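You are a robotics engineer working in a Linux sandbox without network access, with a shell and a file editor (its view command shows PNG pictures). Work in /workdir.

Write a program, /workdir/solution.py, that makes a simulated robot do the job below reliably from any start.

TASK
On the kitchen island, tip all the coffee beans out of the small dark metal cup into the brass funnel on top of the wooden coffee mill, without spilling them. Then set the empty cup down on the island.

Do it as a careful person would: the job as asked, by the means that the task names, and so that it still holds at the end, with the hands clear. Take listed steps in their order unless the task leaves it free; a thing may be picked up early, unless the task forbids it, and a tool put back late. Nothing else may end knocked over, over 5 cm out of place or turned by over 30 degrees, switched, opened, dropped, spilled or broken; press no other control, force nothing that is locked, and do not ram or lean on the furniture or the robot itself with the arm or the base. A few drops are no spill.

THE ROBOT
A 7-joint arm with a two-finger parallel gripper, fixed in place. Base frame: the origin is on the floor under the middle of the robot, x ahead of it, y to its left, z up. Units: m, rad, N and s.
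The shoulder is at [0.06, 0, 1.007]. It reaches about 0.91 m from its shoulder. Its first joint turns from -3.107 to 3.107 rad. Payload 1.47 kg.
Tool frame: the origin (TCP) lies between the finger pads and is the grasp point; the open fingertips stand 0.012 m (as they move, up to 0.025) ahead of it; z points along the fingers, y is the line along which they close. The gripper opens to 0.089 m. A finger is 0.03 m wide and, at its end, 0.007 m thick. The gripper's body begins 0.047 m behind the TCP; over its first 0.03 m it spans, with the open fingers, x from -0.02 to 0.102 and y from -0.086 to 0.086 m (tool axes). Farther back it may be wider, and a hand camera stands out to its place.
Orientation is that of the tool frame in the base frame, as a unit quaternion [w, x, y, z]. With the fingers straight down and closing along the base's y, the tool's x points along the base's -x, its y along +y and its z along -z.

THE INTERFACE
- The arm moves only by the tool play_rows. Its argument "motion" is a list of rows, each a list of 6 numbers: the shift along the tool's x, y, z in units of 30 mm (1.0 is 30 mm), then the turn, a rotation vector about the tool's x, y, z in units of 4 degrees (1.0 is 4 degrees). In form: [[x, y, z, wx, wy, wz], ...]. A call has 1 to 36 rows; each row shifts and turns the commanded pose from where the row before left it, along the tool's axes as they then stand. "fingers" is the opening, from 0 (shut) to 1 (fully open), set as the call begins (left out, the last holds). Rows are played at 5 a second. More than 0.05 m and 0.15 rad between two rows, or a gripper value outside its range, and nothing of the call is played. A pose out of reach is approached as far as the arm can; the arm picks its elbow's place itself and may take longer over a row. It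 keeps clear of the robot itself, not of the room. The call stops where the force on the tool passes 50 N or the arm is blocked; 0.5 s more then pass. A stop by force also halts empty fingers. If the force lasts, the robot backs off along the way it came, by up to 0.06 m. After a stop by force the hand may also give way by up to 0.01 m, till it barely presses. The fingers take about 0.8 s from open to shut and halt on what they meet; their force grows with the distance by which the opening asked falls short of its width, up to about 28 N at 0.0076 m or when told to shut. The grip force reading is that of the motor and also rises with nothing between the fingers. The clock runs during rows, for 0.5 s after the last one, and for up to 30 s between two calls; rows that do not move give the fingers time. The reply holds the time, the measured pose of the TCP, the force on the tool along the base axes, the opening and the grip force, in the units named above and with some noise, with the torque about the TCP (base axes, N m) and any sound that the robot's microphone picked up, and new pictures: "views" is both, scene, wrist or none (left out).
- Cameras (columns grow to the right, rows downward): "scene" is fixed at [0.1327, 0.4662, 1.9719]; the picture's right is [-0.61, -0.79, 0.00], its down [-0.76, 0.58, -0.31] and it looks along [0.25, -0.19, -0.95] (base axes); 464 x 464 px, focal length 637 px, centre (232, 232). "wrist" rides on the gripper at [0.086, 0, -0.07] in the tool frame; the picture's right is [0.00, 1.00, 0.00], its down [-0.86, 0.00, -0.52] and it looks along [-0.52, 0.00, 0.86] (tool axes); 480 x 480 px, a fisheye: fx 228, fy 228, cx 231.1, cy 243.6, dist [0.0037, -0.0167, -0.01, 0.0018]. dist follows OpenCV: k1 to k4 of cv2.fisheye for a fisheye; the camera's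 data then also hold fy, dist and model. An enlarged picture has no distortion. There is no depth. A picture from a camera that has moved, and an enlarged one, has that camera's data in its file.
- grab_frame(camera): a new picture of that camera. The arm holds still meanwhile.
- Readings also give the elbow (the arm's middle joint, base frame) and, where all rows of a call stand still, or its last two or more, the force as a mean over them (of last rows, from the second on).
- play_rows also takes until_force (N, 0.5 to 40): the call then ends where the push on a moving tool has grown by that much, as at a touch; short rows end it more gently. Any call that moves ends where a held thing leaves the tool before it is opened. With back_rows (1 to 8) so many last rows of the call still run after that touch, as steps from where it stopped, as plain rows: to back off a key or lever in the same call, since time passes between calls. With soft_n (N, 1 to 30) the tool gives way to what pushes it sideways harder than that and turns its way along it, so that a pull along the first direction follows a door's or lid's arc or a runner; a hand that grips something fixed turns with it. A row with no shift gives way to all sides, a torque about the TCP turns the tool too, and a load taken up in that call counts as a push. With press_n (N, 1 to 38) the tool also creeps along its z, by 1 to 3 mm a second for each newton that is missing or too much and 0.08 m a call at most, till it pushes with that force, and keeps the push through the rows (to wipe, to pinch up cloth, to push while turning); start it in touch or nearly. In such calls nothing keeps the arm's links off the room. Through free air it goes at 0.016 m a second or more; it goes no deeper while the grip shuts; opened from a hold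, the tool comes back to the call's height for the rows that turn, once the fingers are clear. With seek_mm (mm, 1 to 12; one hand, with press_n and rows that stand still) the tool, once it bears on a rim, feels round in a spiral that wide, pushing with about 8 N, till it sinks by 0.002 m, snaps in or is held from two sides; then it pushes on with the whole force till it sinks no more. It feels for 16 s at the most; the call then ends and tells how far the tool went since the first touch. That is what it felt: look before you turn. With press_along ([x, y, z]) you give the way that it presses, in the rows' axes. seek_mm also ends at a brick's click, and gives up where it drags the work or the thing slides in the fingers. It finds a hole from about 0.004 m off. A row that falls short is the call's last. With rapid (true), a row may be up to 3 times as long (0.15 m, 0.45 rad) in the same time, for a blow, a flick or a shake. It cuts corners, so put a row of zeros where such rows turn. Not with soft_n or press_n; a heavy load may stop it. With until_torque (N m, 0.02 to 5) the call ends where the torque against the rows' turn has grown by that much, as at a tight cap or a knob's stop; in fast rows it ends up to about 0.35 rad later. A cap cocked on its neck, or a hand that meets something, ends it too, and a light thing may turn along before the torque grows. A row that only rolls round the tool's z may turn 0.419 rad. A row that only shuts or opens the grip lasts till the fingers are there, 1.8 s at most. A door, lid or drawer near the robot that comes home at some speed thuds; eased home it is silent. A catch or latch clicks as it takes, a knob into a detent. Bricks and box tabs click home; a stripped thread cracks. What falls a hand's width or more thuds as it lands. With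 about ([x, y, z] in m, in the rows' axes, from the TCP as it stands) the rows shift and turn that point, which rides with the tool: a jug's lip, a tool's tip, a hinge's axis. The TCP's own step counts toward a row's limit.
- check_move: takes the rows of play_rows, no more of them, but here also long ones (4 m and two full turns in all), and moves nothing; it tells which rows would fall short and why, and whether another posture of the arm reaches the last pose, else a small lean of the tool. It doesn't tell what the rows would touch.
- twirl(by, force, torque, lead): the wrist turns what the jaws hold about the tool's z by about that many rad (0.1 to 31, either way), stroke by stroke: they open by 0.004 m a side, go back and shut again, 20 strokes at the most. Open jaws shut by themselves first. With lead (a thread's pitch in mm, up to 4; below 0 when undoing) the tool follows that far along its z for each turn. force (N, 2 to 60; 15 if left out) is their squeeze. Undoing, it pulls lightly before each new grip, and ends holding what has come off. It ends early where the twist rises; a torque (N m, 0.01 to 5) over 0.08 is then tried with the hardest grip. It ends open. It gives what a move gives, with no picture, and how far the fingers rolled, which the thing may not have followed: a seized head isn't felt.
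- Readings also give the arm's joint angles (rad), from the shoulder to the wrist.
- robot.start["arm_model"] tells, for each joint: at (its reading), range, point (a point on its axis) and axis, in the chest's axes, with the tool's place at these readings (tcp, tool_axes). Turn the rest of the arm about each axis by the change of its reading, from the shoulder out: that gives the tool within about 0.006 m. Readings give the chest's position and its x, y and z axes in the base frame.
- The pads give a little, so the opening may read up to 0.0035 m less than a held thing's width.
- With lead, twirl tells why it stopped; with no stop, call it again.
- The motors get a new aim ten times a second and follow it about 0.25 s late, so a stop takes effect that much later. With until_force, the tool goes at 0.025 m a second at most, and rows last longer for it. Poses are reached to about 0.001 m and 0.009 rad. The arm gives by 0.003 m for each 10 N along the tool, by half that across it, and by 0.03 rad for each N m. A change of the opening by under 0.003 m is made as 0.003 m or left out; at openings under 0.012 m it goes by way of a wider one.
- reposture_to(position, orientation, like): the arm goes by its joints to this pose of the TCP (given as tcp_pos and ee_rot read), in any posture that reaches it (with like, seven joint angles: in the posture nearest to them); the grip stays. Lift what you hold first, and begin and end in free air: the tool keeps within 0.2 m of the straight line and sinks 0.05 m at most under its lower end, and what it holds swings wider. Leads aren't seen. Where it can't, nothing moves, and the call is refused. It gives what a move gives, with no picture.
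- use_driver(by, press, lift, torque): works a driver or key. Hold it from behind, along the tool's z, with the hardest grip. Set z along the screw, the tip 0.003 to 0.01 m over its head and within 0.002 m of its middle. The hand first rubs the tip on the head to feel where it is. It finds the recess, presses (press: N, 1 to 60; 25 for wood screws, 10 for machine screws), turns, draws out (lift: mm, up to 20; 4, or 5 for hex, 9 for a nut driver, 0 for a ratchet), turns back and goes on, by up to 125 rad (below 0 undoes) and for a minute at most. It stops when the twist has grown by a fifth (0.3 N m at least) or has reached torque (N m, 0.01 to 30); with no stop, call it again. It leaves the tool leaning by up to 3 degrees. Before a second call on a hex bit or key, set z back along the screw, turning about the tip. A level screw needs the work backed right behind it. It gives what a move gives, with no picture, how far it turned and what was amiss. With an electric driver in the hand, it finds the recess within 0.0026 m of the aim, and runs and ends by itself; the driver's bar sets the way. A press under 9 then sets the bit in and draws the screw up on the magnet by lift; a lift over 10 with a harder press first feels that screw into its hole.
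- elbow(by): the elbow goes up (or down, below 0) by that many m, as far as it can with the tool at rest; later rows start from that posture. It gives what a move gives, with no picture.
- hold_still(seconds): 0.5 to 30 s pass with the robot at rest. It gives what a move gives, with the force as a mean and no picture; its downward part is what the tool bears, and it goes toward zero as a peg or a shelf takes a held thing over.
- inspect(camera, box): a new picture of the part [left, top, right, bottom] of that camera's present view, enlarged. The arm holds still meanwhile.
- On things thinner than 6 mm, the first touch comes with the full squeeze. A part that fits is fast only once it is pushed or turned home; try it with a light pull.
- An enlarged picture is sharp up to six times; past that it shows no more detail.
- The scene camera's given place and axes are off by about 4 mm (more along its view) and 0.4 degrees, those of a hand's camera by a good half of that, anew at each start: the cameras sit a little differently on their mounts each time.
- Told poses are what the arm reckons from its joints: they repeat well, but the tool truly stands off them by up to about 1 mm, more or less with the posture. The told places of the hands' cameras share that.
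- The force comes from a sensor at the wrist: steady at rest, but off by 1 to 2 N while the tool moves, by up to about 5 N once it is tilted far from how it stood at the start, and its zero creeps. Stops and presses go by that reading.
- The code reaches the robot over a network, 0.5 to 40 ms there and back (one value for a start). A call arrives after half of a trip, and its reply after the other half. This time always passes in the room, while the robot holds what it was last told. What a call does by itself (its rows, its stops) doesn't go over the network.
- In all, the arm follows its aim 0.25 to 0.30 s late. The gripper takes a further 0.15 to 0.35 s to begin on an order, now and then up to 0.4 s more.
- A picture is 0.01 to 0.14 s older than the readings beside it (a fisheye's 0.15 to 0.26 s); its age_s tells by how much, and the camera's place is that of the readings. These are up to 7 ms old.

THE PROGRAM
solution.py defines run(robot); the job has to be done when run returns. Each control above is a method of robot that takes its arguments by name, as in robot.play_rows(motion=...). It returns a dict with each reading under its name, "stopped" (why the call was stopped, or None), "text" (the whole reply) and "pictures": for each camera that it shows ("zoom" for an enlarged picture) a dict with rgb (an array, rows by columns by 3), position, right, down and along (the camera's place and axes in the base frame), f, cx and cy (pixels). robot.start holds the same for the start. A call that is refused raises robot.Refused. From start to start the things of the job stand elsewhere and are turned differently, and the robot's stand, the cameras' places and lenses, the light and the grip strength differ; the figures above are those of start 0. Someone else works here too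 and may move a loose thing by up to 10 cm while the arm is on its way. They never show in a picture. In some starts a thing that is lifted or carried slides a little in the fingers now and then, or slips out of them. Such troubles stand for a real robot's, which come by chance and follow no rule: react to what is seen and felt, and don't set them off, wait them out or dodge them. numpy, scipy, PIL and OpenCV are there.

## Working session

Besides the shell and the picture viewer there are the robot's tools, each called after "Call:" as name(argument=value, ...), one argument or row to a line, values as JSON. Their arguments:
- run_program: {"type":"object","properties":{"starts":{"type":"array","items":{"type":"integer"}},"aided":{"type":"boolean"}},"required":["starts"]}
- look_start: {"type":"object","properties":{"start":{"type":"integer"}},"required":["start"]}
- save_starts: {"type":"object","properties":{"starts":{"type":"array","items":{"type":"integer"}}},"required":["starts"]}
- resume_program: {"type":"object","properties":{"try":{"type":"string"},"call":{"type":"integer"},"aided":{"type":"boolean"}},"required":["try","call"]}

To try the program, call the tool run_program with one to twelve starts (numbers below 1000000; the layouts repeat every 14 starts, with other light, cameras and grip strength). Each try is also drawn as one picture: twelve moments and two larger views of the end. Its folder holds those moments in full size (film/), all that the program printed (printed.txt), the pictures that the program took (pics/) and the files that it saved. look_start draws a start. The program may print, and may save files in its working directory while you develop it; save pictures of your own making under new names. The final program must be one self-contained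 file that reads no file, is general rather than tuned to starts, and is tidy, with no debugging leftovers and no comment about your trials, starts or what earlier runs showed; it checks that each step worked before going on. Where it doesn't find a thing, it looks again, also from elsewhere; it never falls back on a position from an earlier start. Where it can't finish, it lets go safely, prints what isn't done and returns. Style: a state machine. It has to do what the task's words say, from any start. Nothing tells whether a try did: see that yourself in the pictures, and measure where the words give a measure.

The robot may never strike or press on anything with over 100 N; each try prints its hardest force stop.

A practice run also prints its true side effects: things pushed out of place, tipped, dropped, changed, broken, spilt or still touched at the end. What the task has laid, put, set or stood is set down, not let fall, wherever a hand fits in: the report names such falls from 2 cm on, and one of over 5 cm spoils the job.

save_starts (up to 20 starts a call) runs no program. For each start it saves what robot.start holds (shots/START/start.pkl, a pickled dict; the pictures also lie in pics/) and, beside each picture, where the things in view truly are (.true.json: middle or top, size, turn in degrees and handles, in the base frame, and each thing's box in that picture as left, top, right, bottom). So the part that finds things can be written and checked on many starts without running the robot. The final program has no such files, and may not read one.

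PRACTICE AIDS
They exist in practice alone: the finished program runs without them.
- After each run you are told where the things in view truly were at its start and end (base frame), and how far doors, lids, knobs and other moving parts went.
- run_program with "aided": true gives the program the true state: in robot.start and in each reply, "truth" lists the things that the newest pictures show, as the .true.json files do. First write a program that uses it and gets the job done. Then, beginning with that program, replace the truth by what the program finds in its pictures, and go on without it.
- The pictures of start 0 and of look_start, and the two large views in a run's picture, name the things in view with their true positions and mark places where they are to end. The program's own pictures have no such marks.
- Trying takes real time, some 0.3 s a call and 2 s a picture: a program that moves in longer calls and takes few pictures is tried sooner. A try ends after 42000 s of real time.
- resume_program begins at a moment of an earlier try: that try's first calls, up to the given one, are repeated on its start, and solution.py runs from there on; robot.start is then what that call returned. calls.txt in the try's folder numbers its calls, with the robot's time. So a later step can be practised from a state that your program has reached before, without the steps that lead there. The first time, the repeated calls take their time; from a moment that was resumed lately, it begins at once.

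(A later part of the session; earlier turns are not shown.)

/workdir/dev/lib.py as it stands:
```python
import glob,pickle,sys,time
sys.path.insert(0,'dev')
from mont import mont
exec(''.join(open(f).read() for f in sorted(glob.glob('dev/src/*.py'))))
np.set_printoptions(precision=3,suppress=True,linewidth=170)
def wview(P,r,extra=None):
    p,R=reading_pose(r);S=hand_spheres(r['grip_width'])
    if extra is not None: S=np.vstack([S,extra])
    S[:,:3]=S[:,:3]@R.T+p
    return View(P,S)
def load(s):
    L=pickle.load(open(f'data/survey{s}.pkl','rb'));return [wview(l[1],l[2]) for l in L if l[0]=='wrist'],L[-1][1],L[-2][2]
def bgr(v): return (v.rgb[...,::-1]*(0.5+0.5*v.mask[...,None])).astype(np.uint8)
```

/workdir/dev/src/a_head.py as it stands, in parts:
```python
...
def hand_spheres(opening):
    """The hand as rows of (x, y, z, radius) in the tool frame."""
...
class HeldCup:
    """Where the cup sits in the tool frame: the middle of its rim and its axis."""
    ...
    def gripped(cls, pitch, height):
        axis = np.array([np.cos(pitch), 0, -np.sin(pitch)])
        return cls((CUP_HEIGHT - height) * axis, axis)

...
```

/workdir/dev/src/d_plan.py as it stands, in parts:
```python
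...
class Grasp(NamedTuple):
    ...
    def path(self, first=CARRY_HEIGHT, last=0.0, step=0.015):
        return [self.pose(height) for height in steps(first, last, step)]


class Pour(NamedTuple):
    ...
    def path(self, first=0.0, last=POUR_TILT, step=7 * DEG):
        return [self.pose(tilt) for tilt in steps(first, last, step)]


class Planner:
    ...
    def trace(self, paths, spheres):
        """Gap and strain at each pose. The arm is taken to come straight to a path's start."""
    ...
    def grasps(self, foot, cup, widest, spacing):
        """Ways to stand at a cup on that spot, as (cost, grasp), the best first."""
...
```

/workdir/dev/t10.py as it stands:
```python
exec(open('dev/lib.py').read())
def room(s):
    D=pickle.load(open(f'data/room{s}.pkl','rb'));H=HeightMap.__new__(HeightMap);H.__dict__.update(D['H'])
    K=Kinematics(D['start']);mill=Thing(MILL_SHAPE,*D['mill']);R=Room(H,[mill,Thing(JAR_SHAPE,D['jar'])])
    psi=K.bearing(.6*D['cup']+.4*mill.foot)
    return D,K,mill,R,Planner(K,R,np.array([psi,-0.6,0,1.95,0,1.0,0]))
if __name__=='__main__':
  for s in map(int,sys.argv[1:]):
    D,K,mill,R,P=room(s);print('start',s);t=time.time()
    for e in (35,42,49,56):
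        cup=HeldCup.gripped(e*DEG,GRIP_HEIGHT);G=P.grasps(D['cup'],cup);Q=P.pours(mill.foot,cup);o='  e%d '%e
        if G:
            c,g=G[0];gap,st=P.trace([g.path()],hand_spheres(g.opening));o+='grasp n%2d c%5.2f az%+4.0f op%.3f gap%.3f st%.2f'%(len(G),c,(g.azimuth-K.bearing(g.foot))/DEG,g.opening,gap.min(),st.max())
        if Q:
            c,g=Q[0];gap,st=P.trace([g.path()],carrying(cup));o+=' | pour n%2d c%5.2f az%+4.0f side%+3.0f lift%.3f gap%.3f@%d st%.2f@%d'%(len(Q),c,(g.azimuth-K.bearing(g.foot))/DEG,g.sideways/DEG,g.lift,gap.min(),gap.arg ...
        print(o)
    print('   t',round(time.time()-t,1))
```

Call:
resume_program(
  try="022_start40",
  call=37,
)

```text
start 40: the program ran to its end; ended at 104 s after 6 calls; force stops 0; side effects: bean cup is still touched; picture: runs/026_start40/film.png
truly, at the start (base frame, m): bean cup middle [0.246, 0.494, 0.93], turned -151.0 degrees; coffee mill middle [0.392, 0.448, 0.998], turned -120.0 degrees; mill crank middle [0.345, 0.366, 1.053], turned to -0.0 degrees (shut 0.0, open 360.0); strawberry middle [0.065, 0.4, 0.919], turned 100.0 degrees
truly, at the end (base frame, m): bean cup middle [0.247, 0.495, 1.161], turned -152.0 degrees; coffee mill middle [0.392, 0.448, 0.998], turned -120.0 degrees; mill crank middle [0.345, 0.366, 1.053], turned to -0.0 degrees (shut 0.0, open 360.0); rice jar middle [0.23, 0.63, 0.955], turned -90.0 degrees; gas cylinder middle [0.43, 0.638, 1.047], turned -90.0 degrees; sponge middle [0.25, 0.4, 0.916]; mill drawer middle [0.374, 0.459, 0.931], slid to 0.0 (shut 0.0, open 0.075); strawberry middle [0.063, 0.46, 0.919], turned 90.0 degrees; berry punnet middle [0.085, 0.43, 0.91], turned -90.0 degrees; soda maker middle [0.43, 0.72,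 1.137], turned -90.0 degrees; small bowl middle [0.085, 0.615, 0.926], turned -90.0 degrees; strawberry middle [0.065, 0.4, 0.919], turned 100.0 degrees; soda bottle middle [0.43, 0.795, 1.047], turned -90.0 degrees; kitchen scale tare button middle [0.049, 0.725, 0.919], slid to -0.0 (shut 0.0, open 0.002); kitchen scale middle [0.135, 0.78, 0.909], turned -90.0 degrees; tall glass middle [0.31, 0.87, 0.968], turned -90.0 degrees
truly, parts that move: mill crank turns from 0 (shut) to 360 (open) degrees: -0 at the start, -0 to -0 on the way, -0 at the end; mill drawer slides from 0 (shut) to 75 (open) mm: 0 at the start, 0 to 0 on the way, 0 at the end; kitchen scale tare button slides from 0 (shut) to 2 (open) mm: -0 at the start, -0 to -0 on the way, -0 at the end
gripped [0.2438, 0.4934, 0.9515] 0.0548 27.5 [1.1, 1.3, 1.0]
[0.2449, 0.4946, 1.1819] 0.0548 None
```

```bash
cd /workdir && cat > dev/t32.py <<'EOF'
exec(open('dev/t10.py').read().split("if __name__")[0])
from multiprocessing import Pool
def job(s):
    D,K,mill,R,P=room(s);P.least_gap=0.0;out=['room %d'%s]
    for h in (0.036,0.040,0.045,0.051,0.062):
        o='  h%.3f'%h
        for e in (35,42,49,56,63,70,77):
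            G=P.grasps(D['cup'],HeldCup.gripped(e*DEG,h),100*DEG,5*DEG)
            if G:
                c,g=G[0];gap,st=P.trace([g.path()],hand_spheres(g.opening));o+=' |e%d c%4.1f g%2.0f%s'%(e,c,gap.min()*1e3,'n' if g.opening<.07 else ' ')
            else: o+=' |e%d     -     '%e
        out.append(o)
    return '\n'.join(out)
if __name__=='__main__':
    with Pool(2) as p:
        for o in p.imap(job,map(int,sys.argv[1:])): print(o,flush=True)
EOF
OMP_NUM_THREADS=1 OPENBLAS_NUM_THREADS=1 python3 dev/t32.py 0 1 3 4 7 11 12
```

```text
room 0
  h0.036 |e35     -      |e42     -      |e49     -      |e56     -      |e63 c12.5 g 0n |e70 c 8.8 g 4n |e77 c 6.9 g 7n
  h0.040 |e35     -      |e42     -      |e49     -      |e56     -      |e63 c12.5 g 0n |e70 c 7.1 g 5  |e77 c 5.6 g 7 
  h0.045 |e35     -      |e42     -      |e49     -      |e56     -      |e63 c12.4 g 0n |e70 c 6.2 g 6  |e77 c 4.5 g10 
  h0.051 |e35     -      |e42     -      |e49     -      |e56     -      |e63 c11.9 g 1n |e70 c 6.2 g 6  |e77 c 3.7 g12 
  h0.062 |e35     -      |e42     -      |e49     -      |e56     -      |e63 c10.6 g 2n |e70 c 6.1 g 6  |e77 c 3.7 g12 
room 1
  h0.036 |e35 c 9.7 g 3n |e42 c 5.3 g 9n |e49 c 4.7 g10n |e56 c 4.6 g11n |e63 c 4.6 g10n |e70 c 5.0 g12n |e77 c 5.5 g 8n
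  h0.040 |e35 c 8.4 g 4n |e42 c 4.8 g11n |e49 c 4.4 g11n |e56 c 4.2 g12n |e63 c 4.2 g11n |e70 c 4.7 g10n |e77 c 4.8 g 7 
  h0.045 |e35 c 6.7 g 7n |e42 c 4.3 g 9  |e49 c 4.1 g 9  |e56 c 3.1 g12  |e63 c 3.6 g14n |e70 c 3.6 g10  |e77 c 4.2 g11n
  h0.051 |e35 c 5.8 g 9n |e42 c 4.2 g 9  |e49 c 4.0 g 9  |e56 c 3.0 g12  |e63 c 3.6 g14n |e70 c 3.6 g10  |e77 c 3.9 g12n
  h0.062 |e35 c 5.6 g 9n |e42 c 4.2 g 9  |e49 c 4.0 g 9  |e56 c 3.0 g12  |e63 c 3.6 g14n |e70 c 3.6 g10  |e77 c 3.7 g13n
room 3
  h0.036 |e35 c 6.2 g11n |e42 c 5.7 g11n |e49 c 4.3 g11n |e56 c 4.0 g11n |e63 c 3.7 g11n |e70 c 3.8 g11n |e77 c 4.6 g 9n
  h0.040 |e35 c 6.1 g11n |e42 c 5.5 g11n |e49 c 4.2 g11n |e56 c 4.0 g11n |e63 c 3.7 g11n |e70 c 3.5 g12n |e77 c 4.1 g 8 
  h0.045 |e35 c 6.0 g11n |e42 c 5.3 g11n |e49 c 4.2 g11n |e56 c 3.9 g11n |e63 c 3.7 g11n |e70 c 3.5 g12n |e77 c 3.7 g10 
  h0.051 |e35 c 5.8 g11n |e42 c 5.1 g11n |e49 c 4.1 g11n |e56 c 3.9 g11n |e63 c 3.7 g11n |e70 c 3.5 g12n |e77 c 3.7 g10 
  h0.062 |e35 c 5.1 g 8n |e42 c 4.8 g11n |e49 c 4.0 g11n |e56 c 3.9 g11n |e63 c 3.7 g11n |e70 c 3.4 g12n |e77 c 3.0 g11 
room 4
  h0.036 |e35     -      |e42 c10.3 g 1  |e49 c 8.0 g 4n |e56     -      |e63 c10.9 g 3n |e70 c 7.5 g 4n |e77 c 8.2 g 4n
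  h0.040 |e35     -      |e42 c10.2 g 1  |e49 c 8.0 g 4n |e56     -      |e63 c11.4 g 3n |e70 c 6.6 g 6n |e77 c 7.3 g 5n
  h0.045 |e35 c10.9 g 1n |e42 c 9.6 g 1  |e49 c 7.8 g 4n |e56     -      |e63 c 9.1 g 2n |e70 c 5.0 g 9n |e77 c 7.5 g 5n
  h0.051 |e35 c 9.7 g 2n |e42 c 6.7 g 6n |e49 c 7.5 g 4n |e56 c10.1 g 1n |e63 c 7.1 g 5n |e70 c 5.0 g 9n |e77 c 7.8 g 5n
  h0.062 |e35 c 6.7 g 5n |e42 c 5.6 g 7n |e49 c 5.9 g 7n |e56 c 6.5 g 6n |e63 c 5.1 g 9n |e70 c 4.8 g 9n |e77 c 9.0 g 6n
room 7
  h0.036 |e35 c 2.3 g17n |e42 c 2.3 g17n |e49 c 2.0 g24  |e56 c 1.8 g23  |e63 c 1.7 g25  |e70 c 1.6 g24  |e77 c 1.5 g24 
  h0.040 |e35 c 1.7 g15  |e42 c 1.7 g14  |e49 c 1.7 g15  |e56 c 1.5 g21  |e63 c 1.5 g24  |e70 c 1.4 g26  |e77 c 1.4 g26 
  h0.045 |e35 c 1.1 g18  |e42 c 1.2 g17  |e49 c 1.2 g18  |e56 c 1.2 g17  |e63 c 1.1 g21  |e70 c 1.1 g21  |e77 c 1.1 g19 
  h0.051 |e35 c 0.6 g22  |e42 c 0.7 g21  |e49 c 0.8 g21  |e56 c 0.8 g20  |e63 c 0.8 g25  |e70 c 0.7 g25  |e77 c 0.7 g24 
  h0.062 |e35 c 0.2 g31  |e42 c 0.2 g30  |e49 c 0.3 g30  |e56 c 0.3 g29  |e63 c 0.3 g29  |e70 c 0.3 g30  |e77 c 0.2 g30 
room 11
  h0.036 |e35     -      |e42     -      |e49     -      |e56     -      |e63     -      |e70     -      |e77     -     
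  h0.040 |e35     -      |e42     -      |e49     -      |e56     -      |e63     -      |e70     -      |e77     -     
  h0.045 |e35     -      |e42     -      |e49     -      |e56     -      |e63     -      |e70     -      |e77     -     
  h0.051 |e35     -      |e42     -      |e49     -      |e56     -      |e63     -      |e70     -      |e77     -     
  h0.062 |e35     -      |e42     -      |e49     -      |e56     -      |e63     -      |e70 c 4.4 g 7  |e77     -     
room 12
  h0.036 |e35 c 6.1 g 4  |e42 c 6.8 g 3  |e49 c 4.8 g 9n |e56 c 4.0 g10n |e63 c 3.8 g12n |e70 c 2.9 g12  |e77 c 2.8 g12 
  h0.040 |e35 c 5.6 g10n |e42 c 5.8 g11n |e49 c 3.8 g12n |e56 c 3.4 g12n |e63 c 3.2 g11  |e70 c 2.6 g13  |e77 c 2.3 g14 
  h0.045 |e35 c 5.4 g 5  |e42 c 5.1 g 6  |e49 c 3.7 g12n |e56 c 3.4 g12n |e63 c 2.6 g13  |e70 c 2.2 g15  |e77 c 2.0 g15 
  h0.051 |e35 c 4.4 g12  |e42 c 3.5 g11n |e49 c 3.0 g11  |e56 c 2.9 g12  |e63 c 2.1 g15  |e70 c 1.6 g19  |e77 c 1.5 g19 
  h0.062 |e35 c 2.5 g15n |e42 c 2.1 g20  |e49 c 1.2 g19  |e56 c 1.1 g18  |e63 c 1.3 g17  |e70 c 1.2 g18  |e77 c 1.1 g18 
```

```bash
cd /workdir && ls dev dev/src && cat dev/build.sh && cat dev/src/a_head.py && cat dev/src/d_plan.py
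```

```text
dev:
base.py
build.sh
debug.py
ex1.py
ex2.py
ex3.py
ex4.py
ex5.py
exp_depth.py
fuse.py
grip.py
k1.py
k2.py
lib.py
m.png
meas.py
millfit.py
mont.py
scene_0.png
scene_12.png
scene_6.png
showlog.py
src
src_v1
src_v2
stereo.py
t1.py
t10.py
t11.py
t12.py
t13.py
t14.py
t15.py
t16.py
t17.py
t18.py
t19.py
t2.py
t20.py
t21.py
t22.py
t23.py
t24.py
t25.py
t26.py
t27.py
t28.py
t29.py
t3.py
t30.py
t31.py
t32.py
t4.py
t5.py
t6.py
t7.py
t8.py
t9.py
wrist_0.png
wrist_12.png
wrist_6.png

dev/src:
a_head.py
b_see.py
c_room.py
d_plan.py
e_arm.py
f_job.py
cd /workdir; cat dev/src/*.py > solution.py; [ "$1" = debug ] && cat dev/debug.py >> solution.py; python3 -m py_compile solution.py && wc -l solution.py; rm -rf __pycache__
"""Tip the coffee beans from the metal cup into the mill's funnel and set the cup down.

The hand camera surveys the island. The cup, the funnel and any glass jar are found by
their rims; everything else enters a height map made by stereo. A slanted grasp, a pour
that rolls the hand over and a free place for the cup are planned against that map with
a model of the arm. Each step is checked by sight or feel before the next one begins.

Units are m, rad, N and s. A pose is a pair (position, rotation matrix) in the base frame.
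"""
import copy
import itertools
from typing import NamedTuple

import cv2
import numpy as np
from scipy import ndimage
from scipy.spatial.transform import Rotation

UP = np.array([0.0, 0.0, 1.0])
DEG = np.pi / 180

# Sizes of things. Heights count from the island's top.
ISLAND_Z = 0.90
CUP_RADIUS, CUP_MOUTH, CUP_FOOT_RADIUS, CUP_HEIGHT = 0.028, 0.0272, 0.024, 0.060
FUNNEL_RADIUS, FUNNEL_HEIGHT = 0.0455, 0.196
JAR_RADIUS, JAR_HEIGHT, JAR_FILL = 0.036, 0.110, 0.027
CRANK_REACH, CRANK_HEIGHT = (0.090, 0.126), 0.168
FULL_OPENING = 0.089
FINGERTIP = np.array([0.015, 0.0535, 0.010])          # its outer corner when open, tool frame

# How the job is done.
GRIP_HEIGHTS, CUP_GRIP_WIDTH = (0.040, 0.051, 0.062), 0.055
CARRY_HEIGHT = FUNNEL_HEIGHT + 0.035                  # of the cup's foot
POUR_TILT = 125 * DEG
SURVEY_SPREAD = 24 * DEG

# Shapes are upright prisms: x, y, half length, half width, rounding, bottom, top.
CUP_SHAPE = [(0, 0, 0, 0, CUP_RADIUS, 0, CUP_HEIGHT)]
JAR_SHAPE = [(0, 0, 0, 0, JAR_RADIUS + 0.002, 0, JAR_HEIGHT + 0.002)]
MILL_SHAPE = [                                        # x along the crank
    (0, 0, 0.071, 0.071, 0, 0, 0.012),                # foot
    (0, 0, 0.061, 0.061, 0, 0, 0.073),                # wooden case
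    (0, 0, 0.025, 0.025, 0.015, 0.073, 0.142),        # iron housing
    (0, 0, 0, 0, FUNNEL_RADIUS, 0.142, FUNNEL_HEIGHT),
    (0, -0.078, 0.012, 0.019, 0, 0.020, 0.044),       # drawer knob
    (0.042, 0, 0.042, 0.009, 0, 0.100, 0.118),        # crank shaft
    (0.075, 0, 0.009, 0.009, 0, 0.100, 0.176),        # crank arm
    (0.108, 0, 0.029, 0.012, 0, 0.156, 0.180),        # crank handle
]


# ---------------------------------------------------------------------------- geometry

def unit(v):
    return v / np.linalg.norm(v, axis=-1, keepdims=True)


def heading(angle):
    """Level unit vector(s) at that angle from the base's x."""
    return np.stack([np.cos(angle), np.sin(angle), np.zeros_like(angle)], -1)


def turn(vector):
    return Rotation.from_rotvec(vector).as_matrix()


def turn_between(rot_a, rot_b):
    """Rotation vector, in the axes of rot_a, that leads to rot_b."""
    return Rotation.from_matrix(rot_a.T @ rot_b).as_rotvec()


def hand_rotation(azimuth, pitch, roll=0.0):
    """Fingers along the azimuth, pitched below level; the camera is on top at no roll."""
    z = np.cos(pitch) * heading(azimuth) - np.sin(pitch) * UP
    x = np.sin(pitch) * heading(azimuth) + np.cos(pitch) * UP
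    return np.column_stack([x, np.cross(z, x), z]) @ turn(roll * UP)


def steps(first, last, step):
    """Even steps from first to last, none longer than the step."""
    return np.linspace(first, last, int(np.ceil(abs(last - first) / step - 1e-6)) + 1)


def subdivide(poses, step, angle):
    """The poses after the first, with more put in so that no step or turn is larger."""
    out = []
    for (p0, r0), (p1, r1) in zip(poses, poses[1:]):
        vector = turn_between(r0, r1)
        count = int(np.ceil(max(np.linalg.norm(p1 - p0) / step,
                                np.linalg.norm(vector) / angle, 1e-6)))
        shares = np.arange(1, count + 1)[:, None] / count
        out += zip(p0 + shares * (p1 - p0), r0 @ turn(shares * vector))
    return out


def hand_spheres(opening):
    """The hand as rows of (x, y, z, radius) in the tool frame."""
    half = opening / 2
    tip = 0.025 - 0.013 * (opening / FULL_OPENING) ** 2.7
    rows = []

    def bar(a, b, radius, count):
        rows.extend([*point, radius] for point in np.linspace(a, b, count))

    for side in (-1, 1):
        hub = (0, side * (half + 0.009), tip - 0.049)
        knuckle = (0, side * (0.049 + 0.65 * half), 1.35 * tip - 0.087)
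        for x in (-0.012, -0.004, 0.004, 0.012):
            y = side * (half + 0.0035)
            bar((x, y, tip - 0.003), (x, y, tip - 0.04), 0.0035, 7)
        for x in (-0.006, 0.006):
            y = side * (half + 0.007)
            bar((x, y, tip - 0.015), (x, y, tip - 0.04), 0.0065, 4)
        bar(hub, knuckle, 0.011, 4)
        bar(knuckle, (0, side * 0.045, -0.086), 0.009, 3)
        bar(hub, (0, side * 0.025, -0.058), 0.008, 3)
        bar((-0.042, side * 0.01, -0.094), (-0.042, side * 0.01, -0.113), 0.016, 2)
        bar((0.003, side * 0.022, -0.09), (0, side * 0.012, -0.14), 0.037, 3)
    for x in (-0.008, 0.016):
        bar((x, -0.04, -0.061), (x, 0.04, -0.061), 0.014, 6)
    bar((0, 0, -0.17), (0, 0, -0.27), 0.046, 4)
    bar((0.082, 0, -0.098), (0.045, 0, -0.122), 0.009, 4)
    rows.append([0.092, 0, -0.085, 0.021])
    return np.array(rows)


class HeldCup:
    """Where the cup sits in the tool frame: the middle of its rim and its axis."""

    def __init__(self, rim, axis):
        self.rim, self.axis = rim, axis
        self.axes = np.column_stack([np.cross([0, 1, 0], axis), [0, 1, 0], axis])
        self.pitch = np.arctan2(-axis[2], axis[0])    # of the hand, with the cup upright
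        hand = hand_spheres(CUP_GRIP_WIDTH)           # which reaches below a cup that slid far up
        self.length = max(CUP_HEIGHT, ((rim - hand[:, :3]) @ axis + hand[:, 3]).max())

    @classmethod
    def gripped(cls, pitch, height):
        axis = np.array([np.cos(pitch), 0, -np.sin(pitch)])
        return cls((CUP_HEIGHT - height) * axis, axis)

    def fit_to_pour(self):
        """Whether the fingers reach far enough down the cup, and slant enough."""
        return self.rim @ self.axis > 0.003 and self.pitch < 65 * DEG

    def spheres(self):
        around = heading(np.arange(12) * 30 * DEG) @ self.axes.T
        rows = []
        for share in (0.08, 0.36, 0.64, 0.92):
            radius = CUP_RADIUS + share * (CUP_FOOT_RADIUS - CUP_RADIUS) - 0.005
            points = self.rim - share * CUP_HEIGHT * self.axis + radius * around
            rows.append(np.column_stack([points, np.full(len(points), 0.006)]))
        return np.vstack(rows)

    def upright(self, foot, azimuth):
        """Pose of the hand with the cup upright and as low as it can be over the point foot."""
        rot = hand_rotation(azimuth, self.pitch)
        return foot + self.length * UP - rot @ self.rim, rot


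class Thing:
    """A thing of known shape that stands on the island."""

    def __init__(self, shape, foot, yaw=0.0):
        self.shape, self.foot, self.yaw = shape, foot, yaw
        self.axes = turn(yaw * UP)

    def distance(self, points):
        x, y, z = np.moveaxis((points - self.foot) @ self.axes, -1, 0)
        nearest = np.inf
        for x0, y0, length, width, rounding, bottom, top in self.shape:
            level = box_distance(np.abs(x - x0) - length, np.abs(y - y0) - width) - rounding
            nearest = np.minimum(nearest, box_distance(level, np.maximum(bottom - z, z - top)))
        return nearest

    def outlines(self, margin):
        """For each prism, points on its upper and lower edge, the margin farther out."""
        around = heading((np.arange(16) + 0.5) * np.pi / 8)
        for x0, y0, length, width, rounding, bottom, top in self.shape:
            ring = [x0, y0, 0] + np.sign(around) * [length, width, 0] + (rounding + margin) * around
            edges = np.vstack([ring + bottom * UP, ring + (top + margin) * UP])
            yield self.foot + edges @ self.axes.T


def box_distance(a, b):
    """Signed distance from a box, given how far a point is outside each pair of its sides."""
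    return np.hypot(a.clip(0), b.clip(0)) + np.minimum(np.maximum(a, b), 0)


def placed(spheres, pose):
    """Spheres of the tool frame in the base frame, for a pose or a batch of poses."""
    position, rot = pose
    middles = position[..., None, :] + spheres[:, :3] @ rot.swapaxes(-1, -2)
    return np.concatenate([middles, np.broadcast_to(spheres[:, 3:], middles[..., :1].shape)], -1)


def reading_pose(reading):
    w, x, y, z = reading["ee_rot"]
    return np.array(reading["tcp_pos"]), Rotation.from_quat([x, y, z, w]).as_matrix()




# ---------------------------------------------------------------------------- planning

class Kinematics:
    """Model of the arm. Joint angles come in batches, one set to a row."""

    # Spheres of the bent forearm: how far back from the wrist, how far aside, radius.
    FOREARM = [(0, 0, 0.062), (0, 0.052, 0.048), (0.06, 0.065, 0.036), (0.11, 0.04, 0.04),
               (0.165, 0, 0.055), (0.22, 0, 0.055), (0.275, 0, 0.06), (0.33, 0, 0.065)]

    def __init__(self, start):
        model = start["arm_model"]
        axes, origin = np.array(start["chest axes"]), np.array(start["chest position"])
        self.at, self.range = np.array(model["at"]), np.array(model["range"])
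        self.points = np.array(model["point"]) @ axes + origin
        self.axes = unit(np.array(model["axis"]) @ axes)
        self.cross = np.cross(np.eye(3), self.axes[:, None])
        self.tcp = np.array(model["tcp"]) @ axes + origin
        self.tool = Rotation.from_matrix((np.array(model["tool_axes"]) @ axes).T).as_matrix()
        self.shoulder = self.points[0]

    def bearing(self, point):
        """Azimuth of a point as seen from the shoulder."""
        return np.arctan2(point[1] - self.shoulder[1], point[0] - self.shoulder[0])

    def forward(self, joints):
        """The tool's position and rotation, and a point and the axis of each joint."""
        change = (joints - self.at)[..., None, None]
        turns = np.eye(3) + np.sin(change) * self.cross + (1 - np.cos(change)) * (
            self.cross @ self.cross)
        rot, shift = np.eye(3), np.zeros((len(joints), 3))
        points, axes = np.empty((2, len(joints), 7, 3))
        for i in range(7):
            points[:, i], axes[:, i] = rot @ self.points[i] + shift, rot @ self.axes[i]
            rot = rot @ turns[:, i]
            shift = points[:, i] - rot @ self.points[i]
        return rot @ self.tcp + shift, rot @ self.tool, points, axes

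    def pose(self, joints):
        position, rot, _, _ = self.forward(np.array([joints], float))
        return position[0], rot[0]

    def step(self, joints, position, rot):
        """Joint angles that reach nearby poses with the least motion, and the error left."""
        for _ in range(3):
            tcp, tool, points, axes = self.forward(joints)
            error = np.hstack([position - tcp,
                               Rotation.from_matrix(rot @ tool.swapaxes(1, 2)).as_rotvec()])
            columns = np.dstack([np.cross(axes, tcp[:, None] - points), axes])
            damped = columns.swapaxes(1, 2) @ columns + 1e-4 * np.eye(6)
            joints = joints + (columns @ np.linalg.solve(damped, error[..., None]))[..., 0]
        return joints, np.linalg.norm(error, axis=1)

    def link_spheres(self, joints):
        """Upper arm, elbow, forearm and wrist as (x, y, z, radius) in the base frame."""
        _, _, points, axes = self.forward(joints)
        elbow, wrist = points[:, 3], points[:, 4]
        spheres = [(wrist - back * axes[:, 4] - aside * axes[:, 5], radius)
                   for back, aside, radius in self.FOREARM]
        spheres += [(elbow, 0.085), (elbow + 0.06 * axes[:, 4] - 0.075 * axes[:, 3], 0.055),
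                    ((elbow + self.shoulder) / 2, 0.08)]
        middles, radii = zip(*spheres)
        return np.dstack([np.stack(middles, 1), np.tile(radii, (len(joints), 1))])

    def strain(self, joints):
        """How awkward each posture is; infinite near a joint's stop or with the arm stretched."""
        twist = ((joints[:, [2, 4, 6]] / [1.2, 1.8, 2.2]) ** 4).sum(1)
        stretch = ((0.85 - joints[:, 3]) / 0.2).clip(0) ** 2
        spare = np.minimum(joints - self.range[:, 0], self.range[:, 1] - joints).min(1)
        return np.where((spare > 0.15) & (joints[:, 3] > 0.5), twist + stretch, np.inf)


class Grasp(NamedTuple):
    """How the hand stands at a cup on the island, and its way down there and up again."""

    foot: np.ndarray
    cup: HeldCup
    azimuth: float
    opening: float
    swerve: np.ndarray = np.zeros(3)    # of the way's upper end

    def pose(self, height=0.0):
        shift = height * UP + (height / CARRY_HEIGHT) ** 2 * self.swerve
        return self.cup.upright(self.foot + shift, self.azimuth)

    def path(self, first=CARRY_HEIGHT, last=0.0, step=0.015):
        return [self.pose(height) for height in steps(first, last, step)]


class Pour(NamedTuple):
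    """How the hand rolls over while the cup's lip stays over the funnel."""

    foot: np.ndarray
    cup: HeldCup
    azimuth: float
    sideways: float    # angle round the rim from its far side to the lip, once beans run
    lift: float

    def pose(self, tilt):
        around = np.sign(self.sideways) * np.interp(
            tilt / DEG, [0, 85, 125], [80 * DEG, abs(self.sideways), 0.7 * abs(self.sideways)])
        outward = hand_rotation(0.0, self.cup.pitch).T @ heading(around)
        up = np.cos(tilt) * self.cup.axis - np.sin(tilt) * outward
        rot = hand_rotation(self.azimuth, np.arcsin(-up[2]), np.arctan2(-up[1], up[0]))
        flow = rot @ (np.cos(tilt) * outward + np.sin(tilt) * self.cup.axis)
        tilts = [0, 30, 60, 75, 90, 105, 125, 140]
        height = np.interp(tilt / DEG, tilts, [88, 75, 42, 29, 20, 16, 18, 26]) / 1000
        ahead = np.interp(tilt / DEG, tilts, [-18, -18, -18, -18, -16, -13, -6, 0]) / 1000
        lip = self.foot + (FUNNEL_HEIGHT + height + self.lift) * UP + ahead * flow
        return lip - rot @ (self.cup.rim + CUP_RADIUS * outward), rot

    def path(self, first=0.0, last=POUR_TILT, step=7 * DEG):
        return [self.pose(tilt) for tilt in steps(first, last, step)]


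class Planner:
    """Rates paths of the hand by their gap to the room and by the arm's posture on them."""

    def __init__(self, kinematics, room, joints, least_gap=0.003):
        self.kinematics, self.room, self.joints = kinematics, room, joints
        self.least_gap = least_gap

    def trace(self, paths, spheres):
        """Gap and strain at each pose. The arm is taken to come straight to a path's start."""
        length = max(len(path) for path in paths)
        padded = [path + path[-1:] * (length - len(path)) for path in paths]
        positions = np.array([[pose[0] for pose in path] for path in padded])
        rots = np.array([[pose[1] for pose in path] for path in padded])
        joints = np.tile(self.joints, (len(paths), 1))
        position, rot = self.kinematics.pose(self.joints)
        vectors = turn_between(rot, rots[:, 0])
        for share in np.linspace(0.1, 1, 10):
            between = position + share * (positions[:, 0] - position)
            joints, _ = self.kinematics.step(joints, between, rot @ turn(share * vectors))
        gaps, strains = np.empty((2, len(paths), length))
        for i in range(length):
            before = joints
            joints, error = self.kinematics.step(joints, positions[:, i], rots[:, i])
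            hand = placed(spheres, (positions[:, i], rots[:, i]))
            links = self.kinematics.link_spheres(joints)
            gaps[:, i] = np.minimum(self.room.clearance(hand).min(1),
                                    self.room.clearance(links).min(1) - 0.01)
            hurry = (np.abs(joints - before).max(1) / 0.35) ** 4
            strains[:, i] = np.where(error < 0.003, self.kinematics.strain(joints) + hurry, np.inf)
        return gaps, strains

    def costs(self, paths, spheres, leeway=0.0, most_strain=np.inf):
        gaps, strains = self.trace(paths, spheres)
        danger = np.where(gaps + leeway > self.least_gap, np.exp(-gaps.clip(-0.05) / 0.008), np.inf)
        return 10 * danger.max(1) + 2 * danger.mean(1) + np.minimum(strains.max(1), most_strain)

    def grasps(self, foot, cup, widest, spacing):
        """Ways to stand at a cup on that spot, as (cost, grasp), the best first."""
        bearing = self.kinematics.bearing(foot)
        rim = cup.spheres()[:12] - [0, 0, 0, 0.01]    # the cup itself may stand against something
        rated = []
        for opening, extra in ((0.086, 0.0), (0.068, 1.0)):
            spheres = np.vstack([hand_spheres(opening), rim])
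            grasps = [Grasp(foot, cup, bearing + offset, opening)
                      for offset in steps(-widest, widest, spacing)]
            grasps = [grasp._replace(swerve=-back * heading(azimuth)) for grasp in grasps
                      if self.room.clearance(placed(spheres, grasp.pose())).min() > self.least_gap
                      for back, azimuth in ((0.0, 0.0), (0.1, bearing), (0.06, grasp.azimuth))]
            if grasps:
                costs = self.costs([grasp.path() for grasp in grasps], spheres)
                extras = [extra + 0.5 * (grasp.azimuth - bearing) ** 2
                          + 2 * np.linalg.norm(grasp.swerve) for grasp in grasps]
                rated += zip(costs + extras, grasps)
        return ranked(rated)

    def pick_ups(self, foot, mill_foot):
        """Ways to take the cup. Where it is hemmed in, one that only serves to move it will do."""
        rated = []
        for pitch, height in itertools.product(np.arange(35, 80, 7) * DEG, GRIP_HEIGHTS):
            cup = HeldCup.gripped(pitch, height)
            grasps = self.grasps(foot, cup, 100 * DEG, 5 * DEG)[:3]
            if grasps:
                pours = self.pours(mill_foot, cup)
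                extra = min(pours[0][0] if pours else np.inf, 8) + 80 * (height - GRIP_HEIGHTS[0])
                rated += [(cost + extra, grasp) for cost, grasp in grasps]
        return ranked(rated)

    def put_downs(self, cup, old_foot, blocked):
        """Ways to stand the cup on its old spot or on bare top near it, with room round it."""
        places = np.vstack([old_foot, self.room.height_map.bare_places(0.04)])
        above = np.column_stack([places + 0.1 * UP, np.zeros(len(places))])
        reach = np.linalg.norm(places - self.kinematics.shoulder, axis=1)
        extras = (40 * (0.112 - self.room.clearance(above)).clip(0) + 20 * (reach - 0.62).clip(0)
                  + 10 * np.linalg.norm(places - old_foot, axis=1))
        extras[places[:, 0] < self.kinematics.shoulder[0]] = np.inf    # no survey looks behind
        extras[self.room.height_map.distance(places + 0.01 * UP) < CUP_RADIUS] = np.inf
        for foot in blocked:
            extras[np.linalg.norm(places - foot, axis=1) < 2 * CUP_RADIUS] = np.inf
        rated = []
        for _ in range(8):
            best = extras.argmin()
            if np.isfinite(extras[best]):
                rated += [(cost + extras[best], grasp)
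                          for cost, grasp in self.grasps(places[best], cup, 70 * DEG, 10 * DEG)[:2]]
            extras[np.linalg.norm(places - places[best], axis=1) < 0.035] = np.inf
        return ranked(rated)

    def pours(self, foot, cup):
        """Ways to pour into the funnel of a mill on that spot, as (cost, pour), the best first."""
        if not cup.fit_to_pour():
            return []
        choices = list(itertools.product(np.arange(-60, 61, 12) * DEG,
                                         np.array([-45, -32, 32, 45]) * DEG, (0.0, 0.006)))
        pours = [Pour(foot, cup, self.kinematics.bearing(foot) + offset, sideways, lift)
                 for offset, sideways, lift in choices]
        costs = self.costs([pour.path() for pour in pours], carrying(cup))
        extras = [0.5 * offset ** 2 + 200 * lift for offset, _, lift in choices]
        return ranked(zip(costs + extras, pours))

    def pour_ends(self, pour, tilt):
        """The rest of a pour at a few heights over the funnel, as (cost, pour), the best first."""
        pours = [pour._replace(lift=lift) for lift in (0.0, 0.006, 0.012)]
        costs = self.costs([pour.path(tilt) for pour in pours], carrying(pour.cup))
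        return ranked((cost + 200 * pour.lift, pour) for cost, pour in zip(costs, pours))

    def routes(self, start, goal, spheres):
        """Ways from one pose to another through one point between, as (cost, path).

        The arm may have to leave a tight spot or an awkward posture, so these only weigh heavily.
        """
        leeway = max(self.least_gap + 0.002 - self.trace([[start]], spheres)[0].min(), 0)
        middle = (start[0] + goal[0]) / 2
        rot = start[1] @ turn(turn_between(start[1], goal[1]) / 2)
        shifts = np.array(list(itertools.product(*[np.linspace(-0.12, 0.12, 5)] * 2, (0, 0.05))))
        paths = [subdivide([start, (middle + shift, rot), goal], 0.02, 6 * DEG) for shift in shifts]
        costs = self.costs(paths, spheres, leeway, most_strain=50)
        return ranked(zip(costs + 3 * np.linalg.norm(shifts, axis=1), paths))


def ranked(rated):
    return sorted((pair for pair in rated if np.isfinite(pair[0])), key=lambda pair: pair[0])


def carrying(cup):
    """Spheres of the hand with the cup in it."""
    return np.vstack([hand_spheres(CUP_GRIP_WIDTH), cup.spheres()])
```

```bash
cd /workdir && cat dev/src/f_job.py
```

```text
# ---------------------------------------------------------------------------- the job

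class Job:
    """The state machine. Each state is a method that returns the next state."""

    MOST_TROUBLES, MOST_GRASPS, MOST_AIMS, MOST_POURS = 10, 8, 3, 3
    MOVED = 0.015    # a thing found farther off than this has been moved

    def __init__(self, robot):
        self.arm = Arm(robot)
        self.bearing = self.room = self.mill = self.cup_foot = None
        self.grasp = self.gripped = self.tipping = None
        self.mill_in_scene = None    # the mill's foot by the scene camera
        self.mill_missed = None      # the mill's foot when a camera last missed it there
        self.blocked = []            # spots where the cup could not be stood
        self.way_out = []            # leads the hand from among the things up into free air
        self.troubles = self.grasps = self.aims = self.pours = 0
        self.emptied = self.standing = False

    def run(self):
        state = self.prepare
        while state:
            try:
                state = state()
            except (Trouble, self.arm.robot.Refused) as trouble:
                print(f"{state.__name__}: {trouble}")
                self.troubles += 1
                state = self.recover if self.troubles <= self.MOST_TROUBLES else self.give_up
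        if not self.emptied:
            print("Not done: the cup was not seen to be emptied into the funnel.")
        if not self.standing:
            print("Not done: the cup was not seen standing on the island at the end.")

    # States

    def prepare(self):
        """Take a first bearing from the scene camera and fold the arm, its camera on top."""
        view = self.arm.look_at_scene()
        along = view.axes[:, 2]
        aim = view.position + along * (ISLAND_Z - view.position[2]) / along[2]
        found = [rim.find([view], aim, 0.5) for rim in (CUP, FUNNEL)]
        feet = [foot for foot in found if foot is not None] or [aim]
        self.bearing = self.arm.kinematics.bearing(np.mean(feet, 0))
        first = min(self.bearing + SURVEY_SPREAD, 1.2)
        self.arm.swing([first, -0.1, 0, 1.1, 0, 2.14, self.arm.joints[6]])
        self.arm.swing([first, -0.1, 0, 1.1, 0, 2.14, 0])
        self.arm.glide([first, -0.74, 0, 2.06, 0, 1.04, 0])
        self.arm.set_fingers(FULL_OPENING)
        return self.survey

    def survey(self):
        """Find the mill, the cup and all that stands round them."""
        for shift in (0, -30 * DEG, 25 * DEG):
            views = self.sweep(self.bearing + shift)
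            ahead = self.arm.kinematics.shoulder + 0.6 * heading(self.bearing + shift)
            mill = find_mill(views, ahead, 0.45)
            if mill is None:
                continue
            cup_foot = self.cup_foot if self.arm.cup else self.cup_rim().find(
                [view.without([mill], 0.003) for view in views], ahead, 0.45)
            if cup_foot is not None:
                break
        else:
            print("survey: the mill or the cup was not found")
            return self.give_up
        self.mill, self.cup_foot, self.standing = mill, cup_foot, not self.arm.cup
        self.room = map_room(views, mill, cup_foot, cup_held=bool(self.arm.cup))
        self.bearing = self.arm.kinematics.bearing((cup_foot + mill.foot) / 2)
        in_scene = FUNNEL.find([self.arm.look_at_scene()], mill.foot, 0.025)
        self.mill_in_scene = mill.foot if in_scene is None else in_scene
        if self.done_pouring():
            return self.set_down if self.arm.cup else self.withdraw
        return self.aim if self.arm.cup else self.approach

    def approach(self):
        """Bring the open fingers down round the cup, watching for things that have moved."""
        self.grasps += 1
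        if self.grasps > self.MOST_GRASPS:
            return self.give_up
        feet = self.cup_foot, self.mill.foot
        self.grasp = self.go_to_best(    # where it is tight, the margins of the map must suffice
            self.planner().pick_ups(*feet) or self.planner(least_gap=-0.002).pick_ups(*feet))
        self.arm.set_fingers(self.grasp.opening)
        heights = (CARRY_HEIGHT, 0.14, 0.06, 0.0)
        for height, lower in zip(heights, heights[1:]):
            view = self.arm.look()
            self.watch_mill(view)
            foot = self.cup_rim().find([view], self.grasp.foot, 0.03)
            if foot is None or np.linalg.norm(foot - self.grasp.foot) > self.MOVED:
                raise Trouble("the cup is no longer where it was")
            self.room.shift(foot - self.grasp.foot)
            self.cup_foot, self.grasp = foot, self.grasp._replace(foot=foot)
            if self.descend(height, lower, touch=5):
                raise Trouble("the hand met something on its way to the cup")
        return self.grip

    def grip(self):
        if self.cup_rim().find([self.arm.look()], self.cup_foot, 0.008) is None:
            raise Trouble("the cup is not between the fingers")
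        self.arm.set_fingers(0)
        self.arm.rest(0.5)
        if not self.arm.grips_cup():
            raise Trouble("the fingers did not shut on the cup")
        self.arm.cup = self.gripped = self.grasp.cup
        self.standing, self.aims = False, 0
        return self.lift

    def lift(self):
        self.watch_mill(self.arm.look())
        self.arm.follow(self.grasp.path(0, 0.04, 0.005) + self.grasp.path(0.055, CARRY_HEIGHT))
        self.way_out = []
        self.measure_cup()
        return self.aim

    def aim(self):
        """Carry the cup over the funnel, or set it down for a better grip."""
        self.aims += 1
        pours = self.planner().pours(self.mill.foot, self.arm.cup)
        if not pours or pours[0][0] > 10 or self.aims > self.MOST_AIMS:
            return self.set_down
        self.tipping = self.go_to_best(pours)
        return self.pour

    def pour(self):
        """Tip the cup in stages, checking on the funnel before any bean can run."""
        pour = self.tipping
        tilts = (0, 40 * DEG, 62 * DEG)
        for before, tilt in zip(tilts, tilts[1:]):
            self.way_out = pour.path(tilt, 0)
            self.arm.follow(pour.path(before, tilt, 3 * DEG), 0.015, 3.5 * DEG)
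            foot = FUNNEL.find([self.arm.look()], self.mill.foot, 0.04)
            if foot is None or np.linalg.norm(foot - self.mill.foot) > 0.022:
                raise Trouble("the funnel is no longer where it was")
            self.mill.foot = foot
            ends = self.planner().pour_ends(pour._replace(foot=foot, cup=self.measure_cup()), tilt)
            if not ends:    # the cup has slid too far in the fingers for this pour
                self.leave()
                return self.aim
            pour = ends[0][1]
        last = POUR_TILT + 6 * DEG * self.pours
        self.pours += 1
        self.way_out = pour.path(last, 0, 4 * DEG)
        self.arm.follow(pour.path(tilts[-1], last, 1 * DEG), 0.01, 3 * DEG)
        self.arm.rest(1.5)
        self.leave()
        return self.check_empty

    def check_empty(self):
        self.measure_cup()
        self.emptied = bean_area(self.arm.look_at_hand(), self.arm.cup) < 1e-5
        return self.set_down if self.done_pouring() else self.aim

    def set_down(self):
        self.carry_to_free_spot()
        self.watch_mill(self.arm.look())
        self.grasp = self.grasp._replace(cup=self.measure_cup())
        self.stand_cup(slack=0.012)
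        return self.withdraw if self.done_pouring() else self.survey

    def withdraw(self):
        self.travel(self.survey_poses(self.bearing)[2])

    def recover(self):
        """Get into free air with whatever is held, then look at everything anew."""
        self.back_off()
        return self.survey

    def give_up(self):
        """Get into free air, having stood the cup on the island if it is still held."""
        for _ in range(3):
            try:
                self.back_off()
                if self.arm.cup:
                    self.carry_to_free_spot()
                    self.stand_cup(slack=0.025)
                break
            except (Trouble, self.arm.robot.Refused) as trouble:
                print(f"give_up: {trouble}")

    # Steps that the states share

    def done_pouring(self):
        return self.emptied or self.pours >= self.MOST_POURS

    def cup_rim(self):
        """How to know the cup: it is dark inside only while its beans are in it."""
        return RIM_ALONE if self.pours else CUP

    def planner(self, **options):
        return Planner(self.arm.kinematics, self.room, self.arm.joints, **options)

    def survey_poses(self, bearing):
        pitch = self.arm.cup.pitch if self.arm.cup else 45 * DEG
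        shoulder = self.arm.kinematics.shoulder * [1, 1, 0]
        return [(shoulder + radius * heading(azimuth) + (ISLAND_Z + height) * UP,
                 hand_rotation(azimuth, pitch))
                for radius, height, way in ((0.38, 0.40, 1), (0.45, 0.37, -1))
                for azimuth in bearing + way * SURVEY_SPREAD * np.linspace(1, -1, 5)]

    def sweep(self, bearing):
        """Views from two arcs high over the near side of the things."""
        poses = self.survey_poses(min(bearing, 65 * DEG))
        if self.room:
            self.travel(poses[2])
        readings = []
        for pose in poses:
            self.arm.follow([pose], 0.035, 6 * DEG)
            readings.append(self.arm.snap())
        if not self.room:
            self.arm.calibrate(readings)
        return [self.arm.wrist_view(reading, self.arm.spheres()) for reading in readings]

    def travel(self, goal):
        for _, path in self.planner().routes(self.arm.pose, goal, self.arm.spheres())[:10]:
            if self.arm.can_follow(path):
                self.arm.follow(path)
                return
        raise Trouble("no free way was found")

    def go_to_best(self, rated):
        """Go to the start of the best plan (a grasp or a pour) that can be carried out."""
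        for _, plan in rated[:12]:
            path = plan.path()
            for _, route in self.planner().routes(self.arm.pose, path[0], self.arm.spheres())[:2]:
                if self.arm.can_follow(route + path):
                    self.arm.follow(route)
                    return plan
        raise Trouble("no plan is within reach and clear of other things")

    def descend(self, height, lower, touch):
        """Go down the grasp's way, and tell if anything was met."""
        met = self.arm.follow(self.grasp.path(height, lower), 0.015, touch=touch)
        reached = self.arm.pose[0][2] - self.grasp.pose()[0][2]
        self.way_out = self.grasp.path(min(reached, CARRY_HEIGHT), CARRY_HEIGHT)
        return met

    def carry_to_free_spot(self):
        spots = self.planner().put_downs(self.arm.cup, self.cup_foot, self.blocked)
        self.grasp = self.go_to_best(spots)

    def stand_cup(self, slack):
        """Lower the cup until it stands, let go and see that it stays."""
        if self.descend(CARRY_HEIGHT, 0.03, touch=5) or not self.touch_down(0.03, slack):
            self.blocked.append(self.grasp.foot)
            raise Trouble("the cup did not come down on the island's top")
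        self.arm.cup, self.cup_foot = None, self.grasp.foot
        for opening in (2 * CUP_RADIUS + 0.004, self.grasp.opening):
            self.arm.set_fingers(opening)
            self.arm.rest(0.5)
        self.arm.follow(self.grasp.path(0, 0.07))
        self.standing = RIM_ALONE.find([self.arm.look()], self.cup_foot, 0.02) is not None
        if not self.standing:
            raise Trouble("the cup is not seen standing where it was put")
        self.leave()

    def touch_down(self, height, slack):
        """Lower the cup the last bit, and tell if the island is felt about where it should be."""
        for _ in range(3):
            met = self.descend(height, -0.02, touch=3)
            height = self.arm.pose[0][2] - self.grasp.pose()[0][2]
            if met and height < slack:
                return True
        return False

    def back_off(self):
        if not self.arm.cup:
            self.arm.set_fingers(self.grasp.opening if self.grasp else FULL_OPENING)
        self.leave()

    def leave(self):
        """Follow the way out from its pose that is nearest to the hand's."""
        if self.way_out:
            position, rot = self.arm.pose
            misses = [np.linalg.norm(p - position) + 0.1 * np.linalg.norm(turn_between(r, rot))
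                      for p, r in self.way_out]
            self.arm.follow(self.way_out[int(np.argmin(misses)):], 0.018, 5 * DEG)
            self.way_out = []

    def measure_cup(self):
        """See how the cup sits in the fingers, as it may have slid."""
        cup = find_held_cup(self.arm.look_at_hand(), self.gripped)
        if cup is None:
            raise Trouble("the cup is not seen between the fingers")
        self.arm.cup = cup
        return cup

    def watch_mill(self, view):
        """Raise a trouble if a camera that has the funnel's place in sight misses it there."""
        foot = self.mill.foot
        if self.mill_missed is not None and np.linalg.norm(foot - self.mill_missed) < self.MOVED:
            return    # a survey has found it there since, so this kind of look misleads
        if not FUNNEL.in_sight(view, foot):
            view, foot = self.arm.look_at_scene(), self.mill_in_scene
        if FUNNEL.in_sight(view, foot) and FUNNEL.find([view], foot, self.MOVED) is None:
            self.mill_missed = self.mill.foot
            raise Trouble("the mill is no longer where it was")


def run(robot):
    Job(robot).run()
```

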